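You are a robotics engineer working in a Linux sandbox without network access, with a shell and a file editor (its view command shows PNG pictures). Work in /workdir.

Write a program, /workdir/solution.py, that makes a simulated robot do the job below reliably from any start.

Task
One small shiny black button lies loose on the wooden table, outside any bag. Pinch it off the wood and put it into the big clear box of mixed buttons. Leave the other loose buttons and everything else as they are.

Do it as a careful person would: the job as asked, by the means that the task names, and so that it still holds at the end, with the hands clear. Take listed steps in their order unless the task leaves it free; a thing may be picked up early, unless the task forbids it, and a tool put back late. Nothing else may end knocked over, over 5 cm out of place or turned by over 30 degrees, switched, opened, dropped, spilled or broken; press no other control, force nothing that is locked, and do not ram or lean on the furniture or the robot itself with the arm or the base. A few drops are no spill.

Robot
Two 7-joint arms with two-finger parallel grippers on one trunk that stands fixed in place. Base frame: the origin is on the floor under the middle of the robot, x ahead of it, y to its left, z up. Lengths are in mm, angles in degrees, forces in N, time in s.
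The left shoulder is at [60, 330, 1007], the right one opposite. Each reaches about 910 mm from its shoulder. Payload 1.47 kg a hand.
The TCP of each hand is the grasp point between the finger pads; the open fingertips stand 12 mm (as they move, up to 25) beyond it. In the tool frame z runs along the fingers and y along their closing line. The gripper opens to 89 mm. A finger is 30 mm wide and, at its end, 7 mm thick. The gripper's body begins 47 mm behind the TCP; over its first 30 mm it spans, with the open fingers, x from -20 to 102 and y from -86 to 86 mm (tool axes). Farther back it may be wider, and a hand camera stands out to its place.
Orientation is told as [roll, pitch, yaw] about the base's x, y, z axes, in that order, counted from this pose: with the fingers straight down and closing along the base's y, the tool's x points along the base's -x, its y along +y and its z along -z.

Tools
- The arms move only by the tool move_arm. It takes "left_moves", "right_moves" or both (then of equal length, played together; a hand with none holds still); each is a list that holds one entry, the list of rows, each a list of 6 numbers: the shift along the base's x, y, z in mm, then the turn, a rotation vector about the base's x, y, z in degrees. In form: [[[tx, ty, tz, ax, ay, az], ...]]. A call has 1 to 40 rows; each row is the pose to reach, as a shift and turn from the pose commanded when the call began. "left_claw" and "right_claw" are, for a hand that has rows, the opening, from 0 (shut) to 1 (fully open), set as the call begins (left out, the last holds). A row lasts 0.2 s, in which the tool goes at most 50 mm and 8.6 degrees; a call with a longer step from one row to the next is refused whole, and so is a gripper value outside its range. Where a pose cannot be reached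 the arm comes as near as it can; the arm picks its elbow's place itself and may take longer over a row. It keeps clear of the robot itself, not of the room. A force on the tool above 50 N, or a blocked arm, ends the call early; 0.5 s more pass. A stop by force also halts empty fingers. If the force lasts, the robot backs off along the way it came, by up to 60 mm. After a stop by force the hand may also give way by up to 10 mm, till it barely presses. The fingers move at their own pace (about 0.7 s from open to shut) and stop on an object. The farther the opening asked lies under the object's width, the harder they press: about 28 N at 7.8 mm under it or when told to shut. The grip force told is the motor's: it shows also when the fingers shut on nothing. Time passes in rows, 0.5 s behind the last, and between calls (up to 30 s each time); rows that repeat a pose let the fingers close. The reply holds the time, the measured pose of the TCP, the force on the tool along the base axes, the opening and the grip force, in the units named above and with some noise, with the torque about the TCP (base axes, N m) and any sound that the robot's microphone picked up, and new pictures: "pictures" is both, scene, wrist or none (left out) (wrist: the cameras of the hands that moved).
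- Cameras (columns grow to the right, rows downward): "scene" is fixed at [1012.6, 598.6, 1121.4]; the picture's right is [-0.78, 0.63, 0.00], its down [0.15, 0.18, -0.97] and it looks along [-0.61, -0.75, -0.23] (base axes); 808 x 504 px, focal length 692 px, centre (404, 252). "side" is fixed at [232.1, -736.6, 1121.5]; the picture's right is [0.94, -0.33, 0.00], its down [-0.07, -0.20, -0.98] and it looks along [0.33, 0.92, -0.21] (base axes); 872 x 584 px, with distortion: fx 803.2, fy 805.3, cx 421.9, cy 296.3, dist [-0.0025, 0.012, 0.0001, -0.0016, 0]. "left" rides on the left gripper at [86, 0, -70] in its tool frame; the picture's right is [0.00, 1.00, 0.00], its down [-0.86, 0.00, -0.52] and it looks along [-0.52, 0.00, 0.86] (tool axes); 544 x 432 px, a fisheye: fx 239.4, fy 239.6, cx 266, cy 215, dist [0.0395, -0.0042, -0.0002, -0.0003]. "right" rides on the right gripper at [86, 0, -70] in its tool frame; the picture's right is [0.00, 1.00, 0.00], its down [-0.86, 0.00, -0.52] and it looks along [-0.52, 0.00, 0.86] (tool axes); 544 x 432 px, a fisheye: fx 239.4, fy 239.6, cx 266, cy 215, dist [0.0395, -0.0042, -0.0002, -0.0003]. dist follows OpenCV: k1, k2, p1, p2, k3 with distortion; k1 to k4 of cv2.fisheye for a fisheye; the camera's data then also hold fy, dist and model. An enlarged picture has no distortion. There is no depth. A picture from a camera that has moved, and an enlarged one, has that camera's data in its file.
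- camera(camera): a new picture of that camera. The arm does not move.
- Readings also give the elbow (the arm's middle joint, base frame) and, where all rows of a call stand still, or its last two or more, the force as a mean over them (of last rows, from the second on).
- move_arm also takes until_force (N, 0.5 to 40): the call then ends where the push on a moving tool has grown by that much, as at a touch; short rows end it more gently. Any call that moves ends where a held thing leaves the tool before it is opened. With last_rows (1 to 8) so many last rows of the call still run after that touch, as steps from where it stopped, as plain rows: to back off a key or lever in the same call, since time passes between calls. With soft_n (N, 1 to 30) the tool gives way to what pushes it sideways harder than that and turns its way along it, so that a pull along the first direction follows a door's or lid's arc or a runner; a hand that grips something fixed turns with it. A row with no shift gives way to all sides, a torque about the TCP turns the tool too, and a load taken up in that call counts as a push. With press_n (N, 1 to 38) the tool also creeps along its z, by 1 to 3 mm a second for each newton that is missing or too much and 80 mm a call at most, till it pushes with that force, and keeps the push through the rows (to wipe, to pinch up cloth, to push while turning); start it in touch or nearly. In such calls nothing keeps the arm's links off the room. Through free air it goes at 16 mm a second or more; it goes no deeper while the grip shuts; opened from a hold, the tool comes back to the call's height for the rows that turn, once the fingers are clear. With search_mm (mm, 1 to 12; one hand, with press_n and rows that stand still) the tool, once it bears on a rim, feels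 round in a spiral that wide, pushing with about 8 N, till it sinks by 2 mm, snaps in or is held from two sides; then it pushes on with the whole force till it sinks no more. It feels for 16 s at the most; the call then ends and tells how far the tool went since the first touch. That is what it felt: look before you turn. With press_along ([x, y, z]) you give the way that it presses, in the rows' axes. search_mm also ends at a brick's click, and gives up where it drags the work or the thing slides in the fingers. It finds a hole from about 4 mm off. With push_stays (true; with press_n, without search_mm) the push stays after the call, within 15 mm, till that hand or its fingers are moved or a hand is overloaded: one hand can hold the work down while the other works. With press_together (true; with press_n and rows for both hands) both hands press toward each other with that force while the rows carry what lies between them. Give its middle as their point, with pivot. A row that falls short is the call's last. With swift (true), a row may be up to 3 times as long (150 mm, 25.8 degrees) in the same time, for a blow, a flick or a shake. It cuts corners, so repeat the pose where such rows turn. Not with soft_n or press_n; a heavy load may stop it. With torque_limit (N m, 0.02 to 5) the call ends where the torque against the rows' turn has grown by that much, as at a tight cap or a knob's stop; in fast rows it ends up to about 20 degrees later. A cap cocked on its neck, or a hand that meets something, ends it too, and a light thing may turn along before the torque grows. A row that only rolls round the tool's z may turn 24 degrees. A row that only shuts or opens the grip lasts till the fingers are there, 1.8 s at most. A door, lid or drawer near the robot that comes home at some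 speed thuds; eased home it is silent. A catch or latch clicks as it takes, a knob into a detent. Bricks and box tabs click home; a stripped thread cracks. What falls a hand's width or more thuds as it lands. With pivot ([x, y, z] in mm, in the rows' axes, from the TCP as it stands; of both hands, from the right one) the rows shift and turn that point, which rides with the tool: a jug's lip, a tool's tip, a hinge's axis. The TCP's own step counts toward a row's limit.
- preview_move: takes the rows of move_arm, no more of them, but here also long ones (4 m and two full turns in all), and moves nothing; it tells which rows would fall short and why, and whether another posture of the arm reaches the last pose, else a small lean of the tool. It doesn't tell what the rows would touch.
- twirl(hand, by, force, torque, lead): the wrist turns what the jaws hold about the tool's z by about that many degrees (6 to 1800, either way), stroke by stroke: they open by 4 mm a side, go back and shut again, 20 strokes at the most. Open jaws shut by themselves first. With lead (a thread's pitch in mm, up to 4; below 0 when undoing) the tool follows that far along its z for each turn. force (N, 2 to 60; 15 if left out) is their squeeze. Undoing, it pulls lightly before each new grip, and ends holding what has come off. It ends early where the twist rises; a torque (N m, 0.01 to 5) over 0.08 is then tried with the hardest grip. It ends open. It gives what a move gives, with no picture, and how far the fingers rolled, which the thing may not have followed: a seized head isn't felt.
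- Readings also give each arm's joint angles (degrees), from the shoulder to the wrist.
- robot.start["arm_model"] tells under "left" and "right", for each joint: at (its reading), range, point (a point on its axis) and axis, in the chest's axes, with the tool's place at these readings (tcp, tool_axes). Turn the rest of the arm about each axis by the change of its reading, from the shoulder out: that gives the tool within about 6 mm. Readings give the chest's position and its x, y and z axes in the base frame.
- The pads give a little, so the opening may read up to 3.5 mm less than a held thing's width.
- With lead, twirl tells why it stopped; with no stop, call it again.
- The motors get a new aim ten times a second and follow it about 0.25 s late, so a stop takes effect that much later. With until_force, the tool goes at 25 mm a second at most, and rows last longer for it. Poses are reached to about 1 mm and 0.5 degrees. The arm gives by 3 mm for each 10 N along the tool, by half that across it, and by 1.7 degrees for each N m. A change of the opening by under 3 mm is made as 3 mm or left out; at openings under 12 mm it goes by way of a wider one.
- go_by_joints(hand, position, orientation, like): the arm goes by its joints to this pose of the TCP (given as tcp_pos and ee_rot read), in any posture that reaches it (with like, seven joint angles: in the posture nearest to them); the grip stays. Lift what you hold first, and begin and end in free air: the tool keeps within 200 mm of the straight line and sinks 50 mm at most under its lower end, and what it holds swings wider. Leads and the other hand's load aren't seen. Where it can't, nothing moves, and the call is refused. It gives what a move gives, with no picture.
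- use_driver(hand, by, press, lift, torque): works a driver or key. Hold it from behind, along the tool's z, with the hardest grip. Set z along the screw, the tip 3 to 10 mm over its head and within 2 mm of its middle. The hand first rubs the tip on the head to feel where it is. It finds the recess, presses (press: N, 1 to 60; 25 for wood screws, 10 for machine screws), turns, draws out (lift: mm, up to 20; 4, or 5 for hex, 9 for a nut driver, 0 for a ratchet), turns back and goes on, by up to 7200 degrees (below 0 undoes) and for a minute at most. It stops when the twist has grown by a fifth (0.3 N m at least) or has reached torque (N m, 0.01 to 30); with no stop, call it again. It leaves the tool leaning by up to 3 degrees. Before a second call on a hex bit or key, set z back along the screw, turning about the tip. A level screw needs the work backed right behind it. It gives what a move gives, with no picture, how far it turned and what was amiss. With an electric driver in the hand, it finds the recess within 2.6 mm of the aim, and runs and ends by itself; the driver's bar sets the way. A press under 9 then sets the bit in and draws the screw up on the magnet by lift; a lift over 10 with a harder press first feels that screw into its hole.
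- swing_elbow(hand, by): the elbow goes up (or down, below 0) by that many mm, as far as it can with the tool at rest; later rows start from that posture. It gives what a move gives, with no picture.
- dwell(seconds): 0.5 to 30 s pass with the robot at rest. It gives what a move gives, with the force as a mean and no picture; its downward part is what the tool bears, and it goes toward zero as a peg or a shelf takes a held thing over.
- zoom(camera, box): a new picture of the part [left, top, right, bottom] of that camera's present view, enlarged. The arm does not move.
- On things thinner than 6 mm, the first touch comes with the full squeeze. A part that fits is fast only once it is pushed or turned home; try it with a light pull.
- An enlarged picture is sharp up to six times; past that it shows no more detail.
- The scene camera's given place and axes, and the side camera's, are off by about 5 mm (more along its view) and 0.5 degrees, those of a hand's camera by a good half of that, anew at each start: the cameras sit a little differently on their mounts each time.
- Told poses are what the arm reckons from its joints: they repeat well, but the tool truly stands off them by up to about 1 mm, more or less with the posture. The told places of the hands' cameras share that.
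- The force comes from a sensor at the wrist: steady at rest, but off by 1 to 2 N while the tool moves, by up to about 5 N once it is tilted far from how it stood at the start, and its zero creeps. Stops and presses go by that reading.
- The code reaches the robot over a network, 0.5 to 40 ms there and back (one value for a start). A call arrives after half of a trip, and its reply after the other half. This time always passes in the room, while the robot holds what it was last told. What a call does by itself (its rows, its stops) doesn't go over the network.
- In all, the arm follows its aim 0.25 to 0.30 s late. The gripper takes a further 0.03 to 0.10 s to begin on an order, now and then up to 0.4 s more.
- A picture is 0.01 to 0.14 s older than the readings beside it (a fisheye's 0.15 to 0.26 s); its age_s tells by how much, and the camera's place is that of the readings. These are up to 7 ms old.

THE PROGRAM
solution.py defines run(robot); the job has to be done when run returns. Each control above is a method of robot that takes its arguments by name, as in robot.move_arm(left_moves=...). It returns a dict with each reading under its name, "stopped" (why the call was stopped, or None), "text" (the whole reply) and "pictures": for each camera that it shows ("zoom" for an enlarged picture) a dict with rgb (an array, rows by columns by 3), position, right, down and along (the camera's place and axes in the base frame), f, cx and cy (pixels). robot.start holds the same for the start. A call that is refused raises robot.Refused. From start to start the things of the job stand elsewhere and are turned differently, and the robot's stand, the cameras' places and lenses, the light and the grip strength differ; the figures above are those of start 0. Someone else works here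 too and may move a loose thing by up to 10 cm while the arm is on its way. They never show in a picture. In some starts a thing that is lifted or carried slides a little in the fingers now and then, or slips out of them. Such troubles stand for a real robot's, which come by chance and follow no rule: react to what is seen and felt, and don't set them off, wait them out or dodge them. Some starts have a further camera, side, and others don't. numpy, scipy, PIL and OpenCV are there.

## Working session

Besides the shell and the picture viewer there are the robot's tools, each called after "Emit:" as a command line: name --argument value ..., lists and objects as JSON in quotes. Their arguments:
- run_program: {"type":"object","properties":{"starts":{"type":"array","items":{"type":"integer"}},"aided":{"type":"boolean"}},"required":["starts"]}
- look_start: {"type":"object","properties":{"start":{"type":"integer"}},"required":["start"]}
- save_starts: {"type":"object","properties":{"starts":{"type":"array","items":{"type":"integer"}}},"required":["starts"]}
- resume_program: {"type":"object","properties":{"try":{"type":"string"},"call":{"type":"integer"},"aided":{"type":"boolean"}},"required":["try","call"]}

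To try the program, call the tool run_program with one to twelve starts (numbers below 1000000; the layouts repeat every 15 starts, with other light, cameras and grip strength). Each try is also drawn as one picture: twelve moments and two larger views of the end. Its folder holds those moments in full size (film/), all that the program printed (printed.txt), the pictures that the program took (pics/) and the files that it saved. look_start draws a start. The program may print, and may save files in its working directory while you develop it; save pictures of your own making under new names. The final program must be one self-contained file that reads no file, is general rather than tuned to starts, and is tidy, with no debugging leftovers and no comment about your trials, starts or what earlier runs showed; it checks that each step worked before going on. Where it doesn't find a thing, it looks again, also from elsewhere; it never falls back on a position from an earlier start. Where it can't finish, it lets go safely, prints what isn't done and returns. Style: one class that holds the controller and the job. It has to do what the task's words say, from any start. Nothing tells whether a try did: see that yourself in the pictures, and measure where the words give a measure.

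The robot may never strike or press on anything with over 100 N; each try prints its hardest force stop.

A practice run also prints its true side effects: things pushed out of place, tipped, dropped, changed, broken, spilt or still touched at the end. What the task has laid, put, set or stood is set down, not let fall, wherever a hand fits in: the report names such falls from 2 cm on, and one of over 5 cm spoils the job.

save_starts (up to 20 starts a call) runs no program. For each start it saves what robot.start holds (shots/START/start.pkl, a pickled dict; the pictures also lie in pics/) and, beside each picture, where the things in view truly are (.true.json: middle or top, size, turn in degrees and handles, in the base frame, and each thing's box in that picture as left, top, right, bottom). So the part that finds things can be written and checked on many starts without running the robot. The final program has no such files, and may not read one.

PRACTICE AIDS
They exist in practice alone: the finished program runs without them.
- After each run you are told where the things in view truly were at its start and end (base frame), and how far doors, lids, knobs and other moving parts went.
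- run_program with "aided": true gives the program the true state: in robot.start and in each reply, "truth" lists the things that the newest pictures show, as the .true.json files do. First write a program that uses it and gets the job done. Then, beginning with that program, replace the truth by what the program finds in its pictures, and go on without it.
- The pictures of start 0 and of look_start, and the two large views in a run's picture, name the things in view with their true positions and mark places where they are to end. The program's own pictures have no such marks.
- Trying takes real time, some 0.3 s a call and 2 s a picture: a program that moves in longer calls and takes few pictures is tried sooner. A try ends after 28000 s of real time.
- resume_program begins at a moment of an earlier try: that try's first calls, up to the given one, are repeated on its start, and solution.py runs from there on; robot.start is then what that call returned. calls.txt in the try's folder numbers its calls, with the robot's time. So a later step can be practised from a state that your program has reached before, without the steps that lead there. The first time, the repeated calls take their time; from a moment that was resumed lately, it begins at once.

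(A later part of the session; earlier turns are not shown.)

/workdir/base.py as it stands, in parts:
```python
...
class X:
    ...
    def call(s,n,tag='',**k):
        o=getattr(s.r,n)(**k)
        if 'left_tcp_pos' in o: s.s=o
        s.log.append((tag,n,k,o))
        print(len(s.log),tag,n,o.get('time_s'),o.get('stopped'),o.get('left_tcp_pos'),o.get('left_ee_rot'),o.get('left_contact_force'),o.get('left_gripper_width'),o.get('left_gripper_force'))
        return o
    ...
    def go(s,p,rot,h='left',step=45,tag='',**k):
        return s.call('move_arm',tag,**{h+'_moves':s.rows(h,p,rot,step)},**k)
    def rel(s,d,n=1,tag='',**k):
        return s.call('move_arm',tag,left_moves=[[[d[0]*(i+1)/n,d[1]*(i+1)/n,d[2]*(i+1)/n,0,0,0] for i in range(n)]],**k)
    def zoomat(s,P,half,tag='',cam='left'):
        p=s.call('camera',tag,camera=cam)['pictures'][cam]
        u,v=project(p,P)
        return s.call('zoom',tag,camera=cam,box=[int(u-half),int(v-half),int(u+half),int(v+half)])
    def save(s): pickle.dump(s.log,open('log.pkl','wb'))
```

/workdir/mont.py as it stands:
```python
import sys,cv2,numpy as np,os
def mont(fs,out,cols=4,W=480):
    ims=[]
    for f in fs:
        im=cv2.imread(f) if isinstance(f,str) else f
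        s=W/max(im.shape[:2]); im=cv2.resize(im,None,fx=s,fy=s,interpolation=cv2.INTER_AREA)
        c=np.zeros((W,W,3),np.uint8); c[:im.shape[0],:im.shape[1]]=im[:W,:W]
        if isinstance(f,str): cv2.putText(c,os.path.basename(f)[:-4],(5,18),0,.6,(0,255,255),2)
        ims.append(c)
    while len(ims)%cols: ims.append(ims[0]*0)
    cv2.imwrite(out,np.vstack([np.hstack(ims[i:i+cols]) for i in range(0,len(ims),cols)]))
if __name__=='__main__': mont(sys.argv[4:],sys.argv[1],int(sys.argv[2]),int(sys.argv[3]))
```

View /workdir/v/m.png

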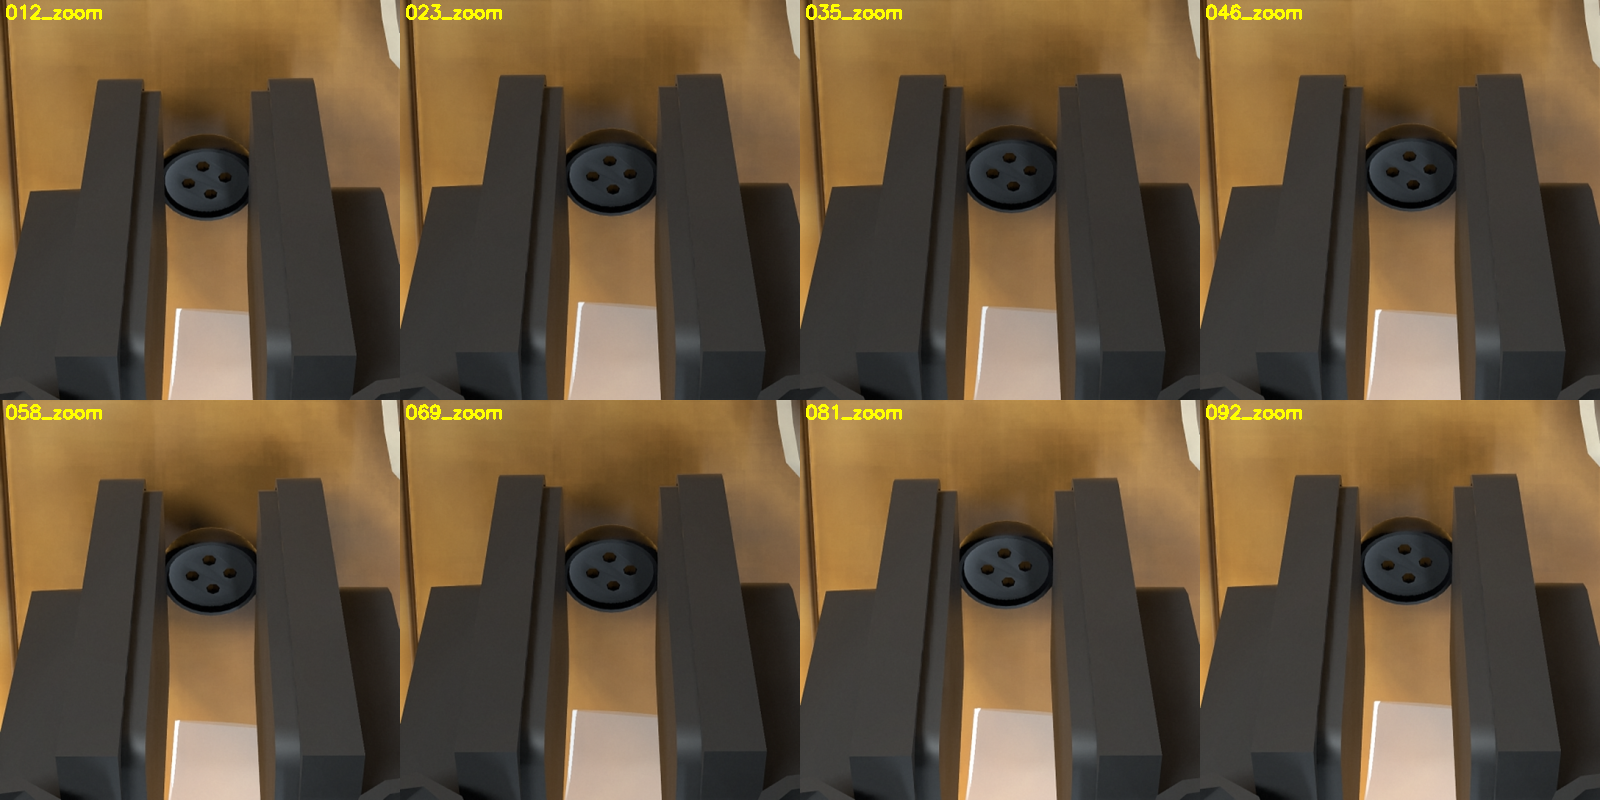

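```bash
cd /workdir; cat base.py > solution.py; cat >> solution.py <<'E'
def run(robot):
    x=X(robot)
    x.log.append(('start','start',{},robot.start))
    T=robot.start['truth']
    b=np.array(T[0]['centre']); box=np.array([t for t in T if t['name']=='button box'][0]['centre'])
    def tb(o,b):
        c=[np.array(t['centre']) for t in o['truth'] if t['name']=='small button' and np.linalg.norm(np.array(t['centre'])-(box+[-30,179,-38]))>5]
        bb=[t['centre'] for t in o['truth'] if t['name']=='button box']
        print('TRUTH',c,bb)
        return c[0] if c else b
    x.zoomat(b,40,tag='btn0')
    x.zoomat(box+[-30,179,-38],40,tag='blue0')
    x.zoomat(box+[170,230,-38],45,tag='bags0')
    x.go([400,-280,1100],[0,0,0],h='right',pictures='wrist',tag='park')
    x.go([640,100,1030],[0,0,0],pictures='wrist',tag='s1')
    o=x.call('zoom','s1z',camera='left',box=[130,20,400,260])
    x.zoomat(box+[170,230,-38],60,tag='bags1')
    o=x.go(b+[0,0,160],[0,0,45],left_claw=0.25,pictures='wrist',tag='h160'); b=tb(o,b)
    x.zoomat(b,60,tag='btn160')
    o=x.go(b+[0,0,60],[0,0,45],pictures='wrist',tag='h60'); b=tb(o,b)
    x.zoomat(b,60,tag='btn60')
    for k in range(3):
        x.go(b+[0,0,36],[0,0,45],left_claw=0.25)
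        o=x.rel([0,0,-18],10,until_force=3,tag='touch',pictures='wrist'); b1=tb(o,b)
        if np.linalg.norm(b1-b)>4:
            b=b1; x.rel([0,0,80],3); x.go(b+[0,0,100],[0,0,45]); continue
        x.zoomat(b,50,tag='btn_touch')
        o=x.rel([0,0,0],1,press_n=3)
        o=x.rel([0,0,0],4,left_claw=0,press_n=3,tag='close')
        o=x.rel([0,0,30],3,tag='lift')
        if not o['stopped']: o=x.rel([0,0,70],3,tag='lift')
        t=box+70*np.array([-.72,.69,0])+15*np.array([-.69,-.72,0]); t[2]=865
        if not o['stopped']: 
            p=np.array(x.s['left_tcp_pos']); o=x.go(t+(p-t)*90/np.linalg.norm(p-t),[0,0,45],step=25,pictures='wrist',tag='carry1'); tb(o,b)
        if not o['stopped']: o=x.go(t,[0,0,45],step=25,pictures='wrist',tag='carry2'); tb(o,b)
        if o['stopped']:
            print('LOST',o['text'])
            x.rel([0,0,60],3,left_claw=.25); o=x.call('camera','lost',camera='left'); b=tb(o,b); o=x.call('camera','lost',camera='side'); b=tb(o,b)
            x.go(b+[0,0,130],[0,0,45]); continue
        o=x.rel([0,0,-80],20,until_force=2.5,tag='boxtouch',pictures='wrist'); tb(o,b)
        c=np.array(x.s['left_tcp_pos'])-[0,0,24]
        x.zoomat(c,60,tag='inbox')
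        x.rel([0,0,0],3,left_claw=0.22,tag='open')
        x.rel([0,0,60],4)
        x.zoomat(c,40,tag='after')
        x.rel([0,0,100],3)
        break
    x.save()
E
```

```text
(no output)
```

Emit:
run_program --starts '[1,2,3,4,5,6]' --aided true

```text
start 1: the program ran to its end; ended at 37 s after 46 calls; force stops 0; side effects: none; picture: runs/004_start1/film.png
truly, at the start (base frame, mm): small button middle [395.0, 206.0, 741.0], turned 1.0 degrees; button box middle [652.0, -70.0, 779.0], turned -44.0 degrees; baseball cap middle [507.0, 317.0, 768.0]; large button middle [538.0, 44.0, 742.0], turned 52.0 degrees; large button middle [554.0, 71.0, 742.0], turned 12.0 degrees; zip bag middle [511.0, 124.0, 740.0]; large button middle [581.0, 87.0, 742.0], turned -28.0 degrees; small button middle [621.0, 109.0, 741.0], turned 79.0 degrees
truly, at the end (base frame, mm): small button middle [585.0, -30.0, 789.0], turned 134.0 degrees; button box middle [652.0, -70.0, 779.0], turned -44.0 degrees; large button middle [538.0, 44.0, 742.0], turned 52.0 degrees; large button middle [554.0, 71.0, 742.0], turned 12.0 degrees; large button middle [581.0, 87.0, 742.0], turned -28.0 degrees; large button middle [708.0, 40.0, 742.0], turned 110.0 degrees; small button middle [621.0, 109.0, 741.0], turned 79.0 degrees; zip bag middle [511.0, 124.0, 740.0]; zip bag middle [649.0, 133.0, 741.0]; bag of large cream buttons middle [751.0, 84.0, 753.0], turned -45.0 degrees; zip bag middle [705.0, 124.0, 743.0]; bag of small yellow buttons middle [807.0, 39.0, 752.0], turned -45.0 degrees; bag of small yellow buttons middle [822.0, -20.0, 749.0], turned -45.0 degrees; bag of blue buttons middle [769.0, 117.0, 746.0], turned -45.0 degrees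; bag of blue buttons middle [806.0, 68.0, 748.0], turned -45.0 degrees; zip bag middle [681.0, 191.0, 740.0]
0.0], [0.0, 1.0, 0.0001], [0.0, -0.0001, 1.0]]
stopped in row 3 (left hand): the held thing left the tool; the commanded pose is now the measured one
26  move_arm 15.7 None [395.3, 205.7, 844.1] [-0.1, 0.0, 44.9] [0.2, -0.1, 0.0] 22.0 0.1
27 lost camera None None None None None None None
TRUTH [array([446., 151., 741.])] [[652.0, -70.0, 779.0]]
28 lost camera None None None None None None None
TRUTH [array([446., 151., 741.])] [[652.0, -70.0, 779.0]]
29  move_arm 16.8 None [446.5, 151.8, 871.4] [0.1, 0.0, 45.0] [0.2, 0.5, 0.5] 22.0 0.1
30  move_arm 18.0 None [444.9, 150.8, 776.2] [0.2, 0.0, 44.9] [-0.1, 0.3, 0.3] 22.0 0.0
31 touch move_arm 20.1 stopped in row 8 (left hand): the force on the tool changed by as much as was asked; the commanded pose now lies on the row's line, as far along as the tool got [445.3, 150.3, 765.2] [0.0, 0.0, 44.9] [0.0, 0.2, 0.3] 22.0 0.1
TRUTH [array([446., 151., 741.])] [[652.0, -70.0, 779.0]]
32 btn_touch camera None None None None None None None
33 btn_touch zoom None None None None None None None
34  move_arm 21.0 None [445.4, 150.3, 765.2] [0.0, 0.0, 44.9] [-0.9, 0.5, 3.2] 22.0 0.1
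35 close move_arm 22.9 None [445.6, 150.4, 765.5] [0.0, 0.0, 44.9] [-0.8, 0.5, 3.3] 12.1 27.8
36 lift move_arm 24.1 None [444.9, 150.4, 794.5] [0.0, 0.0, 44.9] [0.0, 0.1, 0.0] 12.1 28.2
37 lift move_arm 25.4 None [445.7, 150.5, 863.9] [0.0, 0.0, 44.9] [-0.1, 0.3, 0.2] 12.1 27.4
38 carry1 move_arm 27.2 None [534.8, 37.6, 864.5] [0.0, 0.0, 44.9] [0.2, -0.1, 0.6] 12.1 27.0
TRUTH [array([535.,  38., 840.])] [[652.0, -70.0, 779.0]]
39 carry2 move_arm 28.6 None [591.8, -32.1, 865.3] [0.0, 0.0, 44.9] [-0.3, -0.1, 0.2] 12.1 28.5
TRUTH [array([592., -32., 841.])] [[652.0, -70.0, 779.0]]
40 boxtouch move_arm 32.1 stopped in row 15 (left hand): the force on the tool changed by as much as was asked; the commanded pose now lies on the row's line, as far along as the tool got [591.0, -32.4, 814.2] [0.0, 0.0, 45.4] [-0.1, 0.0, 1.6] 12.1 28.4
TRUTH [array([592., -32., 790.])] [[652.0, -70.0, 779.0]]
41 inbox camera None None None None None None None
42 inbox zoom None None None None None None None
43 open move_arm 34.0 None [591.1, -32.4, 814.7] [-0.1, 0.0, 45.4] [-0.3, 0.1, 0.9] 20.1 0.1
44  move_arm 35.4 None [591.5, -32.2, 873.9] [-0.1, -0.1, 45.4] [-0.6, 0.2, 0.2] 20.1 0.0
45 after camera None None None None None None None
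46 after zoom None None None None None None None
47  move_arm 36.6 None [590.5, -32.0, 973.6] [0.0, 0.0, 45.4] [-0.3, 0.1, 0.2] 20.1 0.1

start 2: the program ran to its end; ended at 28 s after 35 calls; force stops 0; side effects: none; picture: runs/004_start2/film.png
truly, at the start (base frame, mm): small button middle [536.0, 95.0, 741.0], turned 137.0 degrees; button box middle [722.0, -71.0, 779.0], turned -44.0 degrees; baseball cap middle [578.0, 316.0, 768.0]; zip bag middle [581.0, 124.0, 740.0]; large button middle [608.0, 43.0, 742.0], turned 52.0 degrees
truly, at the end (base frame, mm): small button middle [652.0, -31.0, 786.0], turned 113.0 degrees; button box middle [722.0, -71.0, 779.0], turned -44.0 degrees; large button middle [608.0, 43.0, 742.0], turned 52.0 degrees; large button middle [625.0, 71.0, 742.0], turned 12.0 degrees; large button middle [652.0, 87.0, 742.0], turned -28.0 degrees; large button middle [778.0, 39.0, 742.0], turned 110.0 degrees; small button middle [692.0, 108.0, 741.0], turned 79.0 degrees; zip bag middle [581.0, 124.0, 740.0]; zip bag middle [720.0, 133.0, 741.0]; bag of large cream buttons middle [822.0, 83.0, 753.0], turned -45.0 degrees; zip bag middle [776.0, 124.0, 743.0]; bag of small yellow buttons middle [878.0, 38.0, 752.0], turned -45.0 degrees; bag of small yellow buttons middle [892.0, -21.0, 749.0], turned -45.0 degrees; bag of blue buttons middle [839.0, 117.0, 746.0], turned -45.0 degrees; bag of blue buttons middle [877.0, 68.0, 748.0], turned -45.0 degrees; zip bag middle [752.0, 191.0, 740.0]
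s1 zoom None None None None None None None
13 h160 move_arm 7.9 None [536.1, 94.6, 900.2] [-0.1, 0.0, 45.1] [0.0, 0.0, -0.3] 21.6 0.1
TRUTH [array([536.,  95., 741.])] [[722.0, -71.0, 779.0]]
14 btn160 camera None None None None None None None
15 btn160 zoom None None None None None None None
16 h60 move_arm 9.2 None [536.4, 94.7, 799.9] [0.0, 0.0, 45.1] [-0.1, -0.1, 0.1] 21.6 0.0
TRUTH [array([536.,  95., 741.])] [[722.0, -71.0, 779.0]]
17 btn60 camera None None None None None None None
18 btn60 zoom None None None None None None None
19  move_arm 10.0 None [536.3, 95.4, 778.0] [-0.1, 0.0, 45.1] [-0.1, 0.3, 0.0] 21.6 0.0
20 touch move_arm 12.3 stopped in row 9 (left hand): the force on the tool changed by as much as was asked; the commanded pose now lies on the row's line, as far along as the tool got [535.9, 95.3, 766.1] [-0.1, 0.0, 45.1] [0.1, 0.1, 0.4] 21.6 0.0
TRUTH [array([536.,  95., 741.])] [[722.0, -71.0, 779.0]]
21 btn_touch camera None None None None None None None
22 btn_touch zoom None None None None None None None
23  move_arm 13.2 None [535.9, 95.2, 766.1] [-0.1, 0.0, 45.1] [-0.8, 0.3, 2.3] 22.1 1.1
24 close move_arm 14.9 None [536.3, 95.2, 766.0] [-0.1, 0.0, 45.1] [-1.0, 0.0, 2.8] 12.0 25.1
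25 lift move_arm 16.1 None [535.7, 95.6, 794.5] [-0.1, 0.0, 45.2] [0.0, 0.0, 0.2] 12.0 24.8
26 lift move_arm 17.3 None [535.8, 95.6, 865.0] [-0.1, 0.0, 45.1] [0.0, 0.1, -0.3] 12.0 24.8
27 carry1 move_arm 18.6 None [598.5, 31.2, 864.5] [0.0, 0.0, 45.1] [-0.4, -0.1, 0.3] 12.0 24.4
TRUTH [array([598.,  30., 840.])] [[722.0, -71.0, 779.0]]
28 carry2 move_arm 20.2 None [661.3, -34.0, 864.6] [0.1, -0.1, 45.0] [0.3, 0.0, -0.3] 12.0 24.8
TRUTH [array([661., -35., 839.])] [[722.0, -71.0, 779.0]]
29 boxtouch move_arm 23.9 stopped in row 16 (left hand): the force on the tool changed by as much as was asked; the commanded pose now lies on the row's line, as far along as the tool got [661.6, -34.4, 810.1] [0.1, -0.1, 45.0] [-0.1, 0.2, 1.3] 12.0 24.5
TRUTH [array([661., -35., 785.])] [[722.0, -71.0, 779.0]]
30 inbox camera None None None None None None None
31 inbox zoom None None None None None None None
32 open move_arm 25.4 None [661.8, -34.5, 810.7] [0.1, -0.1, 45.0] [0.1, 0.4, 0.8] 19.7 0.0
33  move_arm 26.8 None [661.2, -33.5, 869.1] [0.1, -0.1, 45.1] [0.1, 0.0, -0.2] 19.7 0.0
34 after camera None None None None None None None
35 after zoom None None None None None None None
36  move_arm 28.1 None [660.8, -33.9, 928.7] [0.0, 0.2, 44.9] [0.2, 0.1, -0.1] 19.7 0.1

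start 3: the program ran to its end; ended at 30 s after 35 calls; force stops 0; side effects: none; picture: runs/004_start3/film.png
truly, at the start (base frame, mm): small button middle [439.0, 176.0, 741.0], turned 110.0 degrees; button box middle [687.0, -35.0, 779.0], turned -44.0 degrees; baseball cap middle [542.0, 352.0, 768.0]; zip bag middle [546.0, 160.0, 740.0]; large button middle [573.0, 79.0, 742.0], turned 52.0 degrees; large button middle [590.0, 107.0, 742.0], turned 12.0 degrees; large button middle [616.0, 122.0, 742.0], turned -28.0 degrees; small button middle [656.0, 144.0, 741.0], turned 79.0 degrees
truly, at the end (base frame, mm): small button middle [627.0, 2.0, 791.0], turned 105.0 degrees; button box middle [687.0, -35.0, 779.0], turned -44.0 degrees; large button middle [573.0, 79.0, 742.0], turned 52.0 degrees; large button middle [590.0, 107.0, 742.0], turned 12.0 degrees; large button middle [616.0, 122.0, 742.0], turned -28.0 degrees; large button middle [743.0, 75.0, 742.0], turned 110.0 degrees; small button middle [656.0, 144.0, 741.0], turned 79.0 degrees; zip bag middle [546.0, 160.0, 740.0]; zip bag middle [685.0, 169.0, 741.0]; bag of large cream buttons middle [787.0, 119.0, 753.0], turned -45.0 degrees; zip bag middle [741.0, 159.0, 743.0]; bag of small yellow buttons middle [843.0, 74.0, 752.0], turned -45.0 degrees; bag of small yellow buttons middle [857.0, 15.0, 749.0], turned -45.0 degrees; bag of blue buttons middle [804.0, 152.0, 746.0], turned -45.0 degrees; bag of blue buttons middle [841.0, 104.0, 748.0], turned -45.0 degrees; zip bag middle [716.0, 227.0, 740.0]
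e
12 bags1 zoom None None None None None None None
13 h160 move_arm 7.3 None [438.0, 176.0, 901.3] [-0.1, 0.2, 44.8] [0.0, 0.2, 0.0] 22.8 0.1
TRUTH [array([439., 176., 741.])] [[687.0, -35.0, 779.0]]
14 btn160 camera None None None None None None None
15 btn160 zoom None None None None None None None
16 h60 move_arm 9.5 None [439.7, 175.9, 800.1] [0.2, -0.4, 45.3] [0.1, 0.3, -0.1] 22.8 0.0
TRUTH [array([439., 176., 741.])] [[687.0, -35.0, 779.0]]
17 btn60 camera None None None None None None None
18 btn60 zoom None None None None None None None
19  move_arm 10.3 None [439.8, 176.7, 776.5] [0.0, 0.1, 44.8] [0.2, 0.2, -0.3] 22.8 0.1
20 touch move_arm 12.5 stopped in row 8 (left hand): the force on the tool changed by as much as was asked; the commanded pose now lies on the row's line, as far along as the tool got [439.4, 176.4, 765.4] [0.0, 0.0, 44.8] [0.0, 0.2, 0.2] 22.8 0.1
TRUTH [array([439., 176., 741.])] [[687.0, -35.0, 779.0]]
21 btn_touch camera None None None None None None None
22 btn_touch zoom None None None None None None None
23  move_arm 13.3 None [439.4, 176.2, 765.3] [0.0, 0.0, 44.8] [-0.8, 0.3, 2.6] 22.8 0.4
24 close move_arm 15.1 None [439.9, 176.3, 765.6] [-0.1, 0.2, 44.8] [-0.9, 0.5, 3.4] 12.0 27.9
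25 lift move_arm 16.2 None [439.1, 176.0, 794.3] [-0.1, 0.1, 44.8] [-0.1, 0.0, -0.1] 12.0 27.8
26 lift move_arm 17.5 None [439.2, 176.3, 864.8] [-0.1, 0.1, 44.9] [0.0, -0.1, 0.0] 12.0 28.4
27 carry1 move_arm 20.3 None [560.4, 64.4, 864.7] [-0.1, 0.1, 44.8] [-0.1, 0.1, -0.1] 12.0 27.7
TRUTH [array([560.,  64., 841.])] [[687.0, -35.0, 779.0]]
28 carry2 move_arm 21.6 None [627.1, 2.3, 865.7] [0.0, 0.1, 45.3] [0.3, -0.2, 0.3] 12.0 28.0
TRUTH [array([627.,   2., 841.])] [[687.0, -35.0, 779.0]]
29 boxtouch move_arm 25.3 stopped in row 15 (left hand): the force on the tool changed by as much as was asked; the commanded pose now lies on the row's line, as far along as the tool got [626.6, 2.3, 812.7] [0.0, 0.1, 45.3] [0.3, 0.0, 1.7] 12.0 27.6
TRUTH [array([626.,   2., 788.])] [[687.0, -35.0, 779.0]]
30 inbox camera None None None None None None None
31 inbox zoom None None None None None None None
32 open move_arm 27.5 None [626.7, 2.3, 812.8] [0.0, 0.0, 45.3] [0.0, 0.3, 1.7] 19.2 0.1
33  move_arm 28.8 None [626.4, 2.6, 871.4] [0.0, 0.1, 45.3] [0.2, 0.1, 0.1] 19.2 0.0
34 after camera None None None None None None None
35 after zoom None None None None None None None
36  move_arm 30.1 None [625.9, 1.9, 971.4] [0.0, 0.0, 45.3] [-0.2, 0.0, -0.2] 19.2 0.0

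start 4: the program ran to its end; ended at 55 s after 60 calls; force stops 0; side effects: small button was let fall 3 cm into its place; picture: runs/004_start4/film.png
truly, at the start (base frame, mm): small button middle [474.0, 209.0, 741.0], turned -42.0 degrees; button box middle [722.0, -71.0, 779.0], turned -44.0 degrees; large button middle [608.0, 43.0, 742.0], turned 52.0 degrees; large button middle [625.0, 71.0, 742.0], turned 12.0 degrees; baseball cap middle [578.0, 316.0, 768.0]; zip bag middle [581.0, 124.0, 740.0]; large button middle [652.0, 87.0, 742.0], turned -28.0 degrees; small button middle [692.0, 108.0, 741.0], turned 79.0 degrees
truly, at the end (base frame, mm): small button middle [643.0, 3.0, 772.0], turned 161.0 degrees; button box middle [719.0, -68.0, 779.0], turned -44.0 degrees; large button middle [608.0, 43.0, 742.0], turned 52.0 degrees; large button middle [625.0, 71.0, 742.0], turned 12.0 degrees; large button middle [652.0, 87.0, 742.0], turned -28.0 degrees; small button middle [692.0, 108.0, 741.0], turned 79.0 degrees; large button middle [778.0, 39.0, 742.0], turned 110.0 degrees; zip bag middle [581.0, 124.0, 740.0]; zip bag middle [720.0, 133.0, 741.0]; zip bag middle [776.0, 124.0, 743.0]; bag of large cream buttons middle [822.0, 83.0, 753.0], turned -45.0 degrees; zip bag middle [752.0, 191.0, 740.0]; bag of blue buttons middle [839.0, 117.0, 746.0], turned -45.0 degrees; bag of small yellow buttons middle [878.0, 38.0, 752.0], turned -45.0 degrees; zip bag middle [752.0, 209.0, 741.0]; bag of blue buttons middle [877.0, 68.0, 748.0], turned -45.0 degrees
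]
chest axes: [[1.0, 0.0001, 0.0], [-0.0001, 1.0, 0.0], [0.0, 0.0, 1.0]]
stopped in row 4 (left hand): the held thing left the tool; the commanded pose is now the measured one
40  move_arm 35.6 None [639.4, -4.9, 876.6] [0.1, 0.0, 44.9] [0.1, 0.0, 0.2] 22.1 0.1
41 lost camera None None None None None None None
TRUTH [array([650.,   3., 783.])] [[722.0, -71.0, 779.0]]
42 lost camera None None None None None None None
TRUTH [array([650.,   3., 783.])] [[722.0, -71.0, 779.0]]
43  move_arm 36.4 None [641.3, -3.5, 883.0] [0.0, 0.0, 44.9] [0.2, 0.0, 0.1] 22.1 0.2
44  move_arm 37.4 None [649.2, 1.9, 835.1] [0.1, 0.0, 45.4] [-5.1, 3.4, 23.9] 23.2 3.5
45 touch move_arm 38.4 stopped in row 3 (left hand): the force on the tool changed by as much as was asked; the commanded pose now lies on the row's line, as far along as the tool got [649.4, 3.0, 835.0] [0.2, 0.0, 45.5] [-0.1, -0.1, 1.7] 22.1 0.3
TRUTH [array([649.,   2., 783.])] [[722.0, -71.0, 779.0]]
46 btn_touch camera None None None None None None None
47 btn_touch zoom None None None None None None None
48  move_arm 39.2 None [649.6, 3.3, 835.1] [-0.1, 0.0, 45.4] [-0.2, 0.1, 2.6] 22.1 0.3
49 close move_arm 40.8 None [649.5, 3.3, 830.6] [-0.1, 0.0, 45.4] [0.1, 0.1, 0.2] 0.0 22.0
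50 lift move_arm 41.9 None [649.8, 3.8, 861.1] [-0.1, 0.0, 45.4] [-0.1, 0.0, 0.1] 0.0 22.3
51 lift move_arm 42.7 None [649.9, 5.2, 880.4] [0.0, 0.0, 45.5] [0.1, 0.1, -0.2] 0.0 21.9
52 carry1 move_arm 44.4 None [637.9, 45.5, 897.4] [-0.2, -0.3, 45.0] [0.1, 0.0, -0.3] 0.0 22.3
TRUTH [array([647.,   2., 774.])] [[722.0, -71.0, 779.0]]
53 carry2 move_arm 46.4 None [650.1, 6.1, 880.7] [-0.4, 0.1, 45.2] [0.2, 0.0, 0.3] 0.0 22.3
TRUTH [array([647.,   2., 773.])] [[722.0, -71.0, 779.0]]
54 boxtouch move_arm 51.0 stopped in row 20 (left hand): the force on the tool changed by as much as was asked; the commanded pose now lies on the row's line, as far along as the tool got [650.1, 5.4, 806.9] [-0.3, 0.0, 45.1] [0.6, 0.3, 0.8] 0.0 21.8
TRUTH [array([645.,   0., 771.])] [[722.0, -71.0, 779.0]]
55 inbox camera None None None None None None None
56 inbox zoom None None None None None None None
57 open move_arm 52.4 None [651.1, 4.2, 808.7] [-0.5, 0.1, 45.2] [3.3, -3.1, 2.1] 19.2 0.0
58  move_arm 53.8 None [650.2, 6.2, 867.0] [-0.4, 0.0, 45.1] [0.1, 0.3, -0.2] 20.0 0.1
59 after camera None None None None None None None
60 after zoom None None None None None None None
61  move_arm 54.6 None [650.0, 7.2, 892.4] [-0.3, 0.1, 45.2] [0.4, 0.2, 0.1] 20.0 0.0

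start 5: the program ran to its end; ended at 28 s after 35 calls; force stops 0; side effects: none; picture: runs/004_start5/film.png
truly, at the start (base frame, mm): small button middle [415.0, 275.0, 741.0], turned 134.0 degrees; button box middle [722.0, 0.0, 779.0], turned -44.0 degrees; baseball cap middle [578.0, 387.0, 768.0]; zip bag middle [581.0, 195.0, 740.0]; large button middle [608.0, 114.0, 742.0], turned 52.0 degrees; large button middle [625.0, 142.0, 742.0], turned 12.0 degrees; large button middle [652.0, 157.0, 742.0], turned -28.0 degrees; small button middle [692.0, 179.0, 741.0], turned 79.0 degrees; zip bag middle [720.0, 204.0, 741.0]
truly, at the end (base frame, mm): small button middle [655.0, 40.0, 783.0], turned 118.0 degrees; button box middle [722.0, 0.0, 779.0], turned -44.0 degrees; large button middle [608.0, 114.0, 742.0], turned 52.0 degrees; large button middle [625.0, 142.0, 742.0], turned 12.0 degrees; large button middle [652.0, 157.0, 742.0], turned -28.0 degrees; large button middle [778.0, 110.0, 742.0], turned 110.0 degrees; small button middle [692.0, 179.0, 741.0], turned 79.0 degrees; zip bag middle [581.0, 195.0, 740.0]; zip bag middle [720.0, 204.0, 741.0]; bag of large cream buttons middle [822.0, 154.0, 753.0], turned -45.0 degrees; zip bag middle [776.0, 194.0, 743.0]; bag of small yellow buttons middle [878.0, 109.0, 752.0], turned -45.0 degrees; bag of small yellow buttons middle [892.0, 50.0, 749.0], turned -45.0 degrees; bag of blue buttons middle [839.0, 187.0, 746.0], turned -45.0 degrees; bag of blue buttons middle [877.0, 139.0, 748.0], turned -45.0 degrees; zip bag middle [752.0, 262.0, 740.0]
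12 bags1 zoom None None None None None None None
13 h160 move_arm 6.2 None [414.2, 274.2, 900.8] [-0.3, -0.2, 44.8] [-0.4, -0.2, -0.1] 22.9 0.0
TRUTH [array([415., 275., 741.])] [[722.0, 0.0, 779.0]]
14 btn160 camera None None None None None None None
15 btn160 zoom None None None None None None None
16 h60 move_arm 7.4 None [415.3, 275.8, 801.7] [0.2, 0.0, 44.7] [-0.2, -0.1, 0.4] 22.9 0.0
TRUTH [array([415., 275., 741.])] [[722.0, 0.0, 779.0]]
17 btn60 camera None None None None None None None
18 btn60 zoom None None None None None None None
19  move_arm 8.2 None [414.6, 274.9, 776.8] [0.1, 0.0, 45.2] [0.2, 0.0, -0.1] 22.9 0.0
20 touch move_arm 10.4 stopped in row 8 (left hand): the force on the tool changed by as much as was asked; the commanded pose now lies on the row's line, as far along as the tool got [414.8, 274.9, 765.0] [0.1, 0.0, 45.2] [-0.2, 0.2, 0.6] 22.9 0.0
TRUTH [array([415., 275., 741.])] [[722.0, 0.0, 779.0]]
21 btn_touch camera None None None None None None None
22 btn_touch zoom None None None None None None None
23  move_arm 11.3 None [414.8, 274.8, 764.9] [0.1, 0.0, 45.2] [-1.1, 0.5, 3.0] 22.9 0.6
24 close move_arm 13.0 None [415.0, 275.1, 765.2] [0.0, 0.3, 45.3] [-1.0, 0.7, 3.7] 12.0 28.1
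25 lift move_arm 14.2 None [415.0, 275.1, 794.8] [-0.1, 0.4, 45.3] [-0.3, 0.1, -0.2] 12.0 28.0
26 lift move_arm 15.3 None [414.8, 275.0, 864.6] [-0.1, 0.4, 45.3] [-0.1, 0.0, 0.1] 12.0 27.5
27 carry1 move_arm 18.1 None [596.6, 99.2, 864.0] [0.1, -0.4, 44.9] [-0.1, -0.2, 0.0] 12.0 27.4
TRUTH [array([597.,  99., 840.])] [[722.0, 0.0, 779.0]]
28 carry2 move_arm 19.6 None [661.2, 38.1, 865.3] [0.1, 0.1, 44.8] [-0.3, 0.0, -0.1] 12.0 28.1
TRUTH [array([662.,  37., 841.])] [[722.0, 0.0, 779.0]]
29 boxtouch move_arm 23.4 stopped in row 16 (left hand): the force on the tool changed by as much as was asked; the commanded pose now lies on the row's line, as far along as the tool got [661.6, 38.2, 809.4] [0.1, 0.0, 44.9] [-0.1, 0.0, 1.2] 12.0 27.9
TRUTH [array([662.,  38., 785.])] [[722.0, 0.0, 779.0]]
30 inbox camera None None None None None None None
31 inbox zoom None None None None None None None
32 open move_arm 24.9 None [661.6, 38.1, 809.9] [0.1, 0.0, 44.9] [-0.3, 0.2, 1.1] 19.2 0.1
33  move_arm 26.2 None [661.1, 38.3, 869.2] [0.1, 0.0, 44.9] [-0.1, 0.1, 0.2] 19.2 0.1
34 after camera None None None None None None None
35 after zoom None None None None None None None
36  move_arm 27.5 None [660.2, 37.6, 949.7] [-0.3, 0.1, 44.9] [-0.6, -1.1, -0.2] 19.2 0.1

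start 6: the program ran to its end; ended at 27 s after 35 calls; force stops 0; side effects: button black does not stay where it was left; picture: runs/004_start6/film.png
truly, at the start (base frame, mm): small button middle [641.0, 250.0, 741.0], turned 159.0 degrees; button box middle [687.0, -35.0, 779.0], turned -44.0 degrees; baseball cap middle [542.0, 352.0, 768.0]; zip bag middle [546.0, 159.0, 740.0]; large button middle [590.0, 106.0, 742.0], turned 12.0 degrees; large button middle [573.0, 79.0, 742.0], turned 52.0 degrees; large button middle [616.0, 122.0, 742.0], turned -28.0 degrees
truly, at the end (base frame, mm): small button middle [626.0, 1.0, 791.0], turned 160.0 degrees; button box middle [687.0, -35.0, 779.0], turned -44.0 degrees; large button middle [573.0, 79.0, 742.0], turned 52.0 degrees; large button middle [590.0, 106.0, 742.0], turned 12.0 degrees; large button middle [616.0, 122.0, 742.0], turned -28.0 degrees; large button middle [743.0, 75.0, 742.0], turned 110.0 degrees; small button middle [656.0, 144.0, 741.0], turned 79.0 degrees; zip bag middle [546.0, 159.0, 740.0]; zip bag middle [685.0, 168.0, 741.0]; bag of large cream buttons middle [787.0, 119.0, 753.0], turned -45.0 degrees; zip bag middle [741.0, 159.0, 743.0]; bag of small yellow buttons middle [843.0, 74.0, 752.0], turned -45.0 degrees; bag of small yellow buttons middle [857.0, 15.0, 749.0], turned -45.0 degrees; bag of blue buttons middle [804.0, 152.0, 746.0], turned -45.0 degrees; bag of blue buttons middle [841.0, 104.0, 748.0], turned -45.0 degrees; zip bag middle [716.0, 226.0, 740.0]
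s1 zoom None None None None None None None
13 h160 move_arm 6.4 None [640.4, 249.2, 900.4] [-0.3, 0.1, 45.0] [-0.1, -0.3, 0.1] 21.6 0.1
TRUTH [array([641., 250., 741.])] [[687.0, -35.0, 779.0]]
14 btn160 camera None None None None None None None
15 btn160 zoom None None None None None None None
16 h60 move_arm 7.6 None [640.9, 251.1, 800.2] [0.2, -0.3, 45.0] [0.0, -0.1, 0.1] 21.6 0.0
TRUTH [array([641., 250., 741.])] [[687.0, -35.0, 779.0]]
17 btn60 camera None None None None None None None
18 btn60 zoom None None None None None None None
19  move_arm 8.5 None [641.0, 249.7, 777.4] [-0.1, 0.2, 44.9] [0.0, -0.3, 0.4] 21.6 0.1
20 touch move_arm 10.8 stopped in row 9 (left hand): the force on the tool changed by as much as was asked; the commanded pose now lies on the row's line, as far along as the tool got [641.2, 250.0, 765.1] [-0.1, 0.1, 44.9] [0.0, 0.2, 0.2] 21.6 0.3
TRUTH [array([641., 250., 741.])] [[687.0, -35.0, 779.0]]
21 btn_touch camera None None None None None None None
22 btn_touch zoom None None None None None None None
23  move_arm 11.7 None [641.2, 250.0, 765.1] [-0.1, 0.1, 44.9] [-0.7, -0.2, 2.4] 21.6 0.2
24 close move_arm 13.2 None [641.3, 250.2, 765.0] [0.0, 0.1, 45.0] [0.1, 0.5, 2.4] 11.9 28.0
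25 lift move_arm 14.4 None [640.7, 249.9, 793.5] [-0.1, 0.1, 44.9] [-0.1, -0.2, -0.3] 11.9 27.8
26 lift move_arm 15.5 None [641.3, 249.4, 863.4] [0.0, 0.1, 44.9] [0.1, 0.3, -0.3] 11.9 28.0
27 carry1 move_arm 17.5 None [631.5, 93.3, 863.6] [0.0, 0.1, 45.0] [0.3, 0.6, -0.4] 11.9 28.2
TRUTH [array([631.,  93., 840.])] [[687.0, -35.0, 779.0]]
28 carry2 move_arm 18.9 None [626.8, 2.3, 865.9] [0.0, 0.0, 45.0] [0.7, -0.2, 0.1] 11.9 28.0
TRUTH [array([627.,   2., 842.])] [[687.0, -35.0, 779.0]]
29 boxtouch move_arm 22.6 stopped in row 16 (left hand): the force on the tool changed by as much as was asked; the commanded pose now lies on the row's line, as far along as the tool got [627.0, 1.8, 811.7] [-0.1, 0.1, 45.0] [0.4, -0.2, 1.4] 11.9 27.8
TRUTH [array([627.,   1., 788.])] [[687.0, -35.0, 779.0]]
30 inbox camera None None None None None None None
31 inbox zoom None None None None None None None
32 open move_arm 24.2 None [626.2, 2.0, 812.2] [-0.1, 0.1, 45.0] [0.2, -0.1, 1.2] 19.7 0.1
33  move_arm 25.6 None [626.3, 2.4, 871.4] [-0.1, 0.1, 45.0] [-0.2, -0.7, 0.3] 19.7 0.1
34 after camera None None None None None None None
35 after zoom None None None None None None None
36  move_arm 26.9 None [626.7, 2.2, 972.1] [-0.1, 0.0, 45.0] [0.2, -0.3, 0.1] 19.7 0.1
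```

```bash
cd /workdir; for s in 1 4; do echo == $s; grep -E '^([0-9]+ |TRUTH)' runs/004_start$s/printed.txt | grep -v 'None None None' | sed 's/stopped in row.*got/STOP/; s/; the commanded pose is now the measured one//; s/array//g' | sed -n '3,40p' | cut -c1-150 | head -$((s==1?12:31)); done
python3 - <<'E'
import pickle,cv2
from mont import mont
ims=[]
for s in [1,2,3,4,5,6]:
    L=pickle.load(open(f'runs/004_start{s}/log.pkl','rb'))
    for tag in ['inbox','after']:
        ims+= [o['pictures']['zoom']['rgb'][:,:,::-1] for t,n,k,o in L if t==tag and n=='zoom'][-1:]
mont(ims,'v/m.png',4,400)
E
```

```text
== 1
13 h160 move_arm 5.9 None [393.8, 206.3, 901.3] [-0.1, -0.3, 45.0] [0.1, 0.2, -0.3] 22.9 0.0
TRUTH [([395., 206., 741.])] [[652.0, -70.0, 779.0]]
16 h60 move_arm 7.3 None [395.1, 205.9, 800.9] [0.2, 0.3, 45.0] [0.1, 0.1, 0.2] 22.9 0.1
TRUTH [([395., 206., 741.])] [[652.0, -70.0, 779.0]]
19  move_arm 8.1 None [395.3, 205.4, 777.5] [-0.1, -0.1, 44.9] [-0.1, -0.1, 0.2] 22.9 0.1
20 touch move_arm 10.4 STOP [395.2, 206.8, 765.1] [-0.1, -0.1, 45.0] [-0.3, 0.0, 0.8] 22.9 0.1
TRUTH [([395., 206., 741.])] [[652.0, -70.0, 779.0]]
23  move_arm 11.2 None [395.5, 206.6, 765.0] [0.1, 0.0, 44.9] [-2.9, 1.5, 6.2] 22.9 0.3
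24 close move_arm 13.6 None [396.1, 205.9, 765.3] [0.0, 0.0, 44.9] [0.4, 0.0, 3.5] 12.1 27.4
25 lift move_arm 14.6 stopped in row 3 (left hand): the held thing left the tool [395.2, 205.8, 784.4] [0.0, 0.0, 44.9] [0.0, -0.2, 0.3] 0.0 22.4
26  move_arm 15.7 None [395.3, 205.7, 844.1] [-0.1, 0.0, 44.9] [0.2, -0.1, 0.0] 22.0 0.1
TRUTH [([446., 151., 741.])] [[652.0, -70.0, 779.0]]
== 4
13 h160 move_arm 7.7 None [474.6, 208.1, 901.4] [0.0, 0.1, 45.0] [-0.2, 0.1, -0.1] 21.6 0.0
TRUTH [([474., 209., 741.])] [[722.0, -71.0, 779.0]]
16 h60 move_arm 8.9 None [473.8, 208.2, 800.7] [0.1, 0.2, 44.9] [0.3, -0.1, -0.1] 21.6 0.1
TRUTH [([474., 209., 741.])] [[722.0, -71.0, 779.0]]
19  move_arm 10.5 None [473.8, 210.2, 776.2] [0.0, -0.2, 45.1] [-0.2, 0.2, 0.0] 21.6 0.1
20 touch move_arm 12.5 STOP [474.0, 210.0, 766.3] [0.0, -0.2, 45.1] [-0.1, 0.0, 0.8] 21.6 0.1
TRUTH [([474., 209., 741.])] [[722.0, -71.0, 779.0]]
23  move_arm 13.3 None [474.1, 209.9, 766.2] [0.0, -0.3, 45.2] [-0.7, 0.4, 2.9] 21.6 0.2
24 close move_arm 19.5 None [473.8, 210.1, 766.7] [0.0, -0.4, 45.2] [-0.4, 0.3, 3.0] 0.0 6.9
25 lift move_arm 20.5 stopped in row 3 (left hand): the held thing left the tool [473.2, 209.1, 795.7] [-0.1, -0.4, 45.0] [-0.1, 0.1, 0.1] 0.0 23.1
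26  move_arm 21.7 None [472.6, 209.5, 855.5] [-0.1, -0.6, 45.0] [0.1, 0.0, -0.1] 22.1 0.1
TRUTH [([473., 210., 741.])] [[722.0, -71.0, 779.0]]
TRUTH [([473., 210., 741.])] [[722.0, -71.0, 779.0]]
29  move_arm 22.5 None [474.1, 210.1, 871.1] [0.1, -0.1, 45.1] [-0.2, 0.3, -0.3] 22.1 0.1
30  move_arm 23.6 None [472.4, 209.9, 777.8] [-0.2, 0.4, 45.0] [-0.1, 0.3, 0.3] 22.1 0.1
31 touch move_arm 25.9 STOP [472.6, 209.5, 765.2] [-0.3, 0.2, 45.0] [0.0, 0.2, 0.7] 22.1 0.1
TRUTH [([473., 210., 741.])] [[722.0, -71.0, 779.0]]
34  move_arm 26.7 None [472.6, 209.4, 765.1] [-0.2, 0.2, 45.0] [-0.4, 0.2, 2.8] 22.1 0.2
35 close move_arm 28.2 None [472.9, 209.3, 765.4] [-0.2, 0.1, 44.9] [-0.8, 0.6, 3.5] 12.0 27.9
36 lift move_arm 29.4 None [472.2, 209.9, 794.4] [-0.2, 0.2, 45.0] [0.2, 0.2, 0.1] 12.0 28.3
37 lift move_arm 30.5 None [472.3, 209.5, 864.2] [-0.2, 0.2, 45.0] [0.1, 0.2, 0.1] 12.0 28.0
38 carry1 move_arm 32.9 None [607.2, 37.6, 865.4] [-0.2, 0.2, 45.0] [0.1, 0.2, 0.5] 12.0 27.4
TRUTH [([608.,  38., 841.])] [[722.0, -71.0, 779.0]]
39 carry2 move_arm 34.3 stopped in row 4 (left hand): the held thing left the tool [639.8, -5.7, 864.4] [0.1, -0.1, 45.0] [-0.2, -0.2, 0.1] 0.0 22.9
TRUTH [([653.,  -2., 796.])] [[722.0, -71.0, 779.0]]
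40  move_arm 35.6 None [639.4, -4.9, 876.6] [0.1, 0.0, 44.9] [0.1, 0.0, 0.2] 22.1 0.1
TRUTH [([650.,   3., 783.])] [[722.0, -71.0, 779.0]]
TRUTH [([650.,   3., 783.])] [[722.0, -71.0, 779.0]]
43  move_arm 36.4 None [641.3, -3.5, 883.0] [0.0, 0.0, 44.9] [0.2, 0.0, 0.1] 22.1 0.2
44  move_arm 37.4 None [649.2, 1.9, 835.1] [0.1, 0.0, 45.4] [-5.1, 3.4, 23.9] 23.2 3.5
45 touch move_arm 38.4 STOP [649.4, 3.0, 835.0] [0.2, 0.0, 45.5] [-0.1, -0.1, 1.7] 22.1 0.3
```

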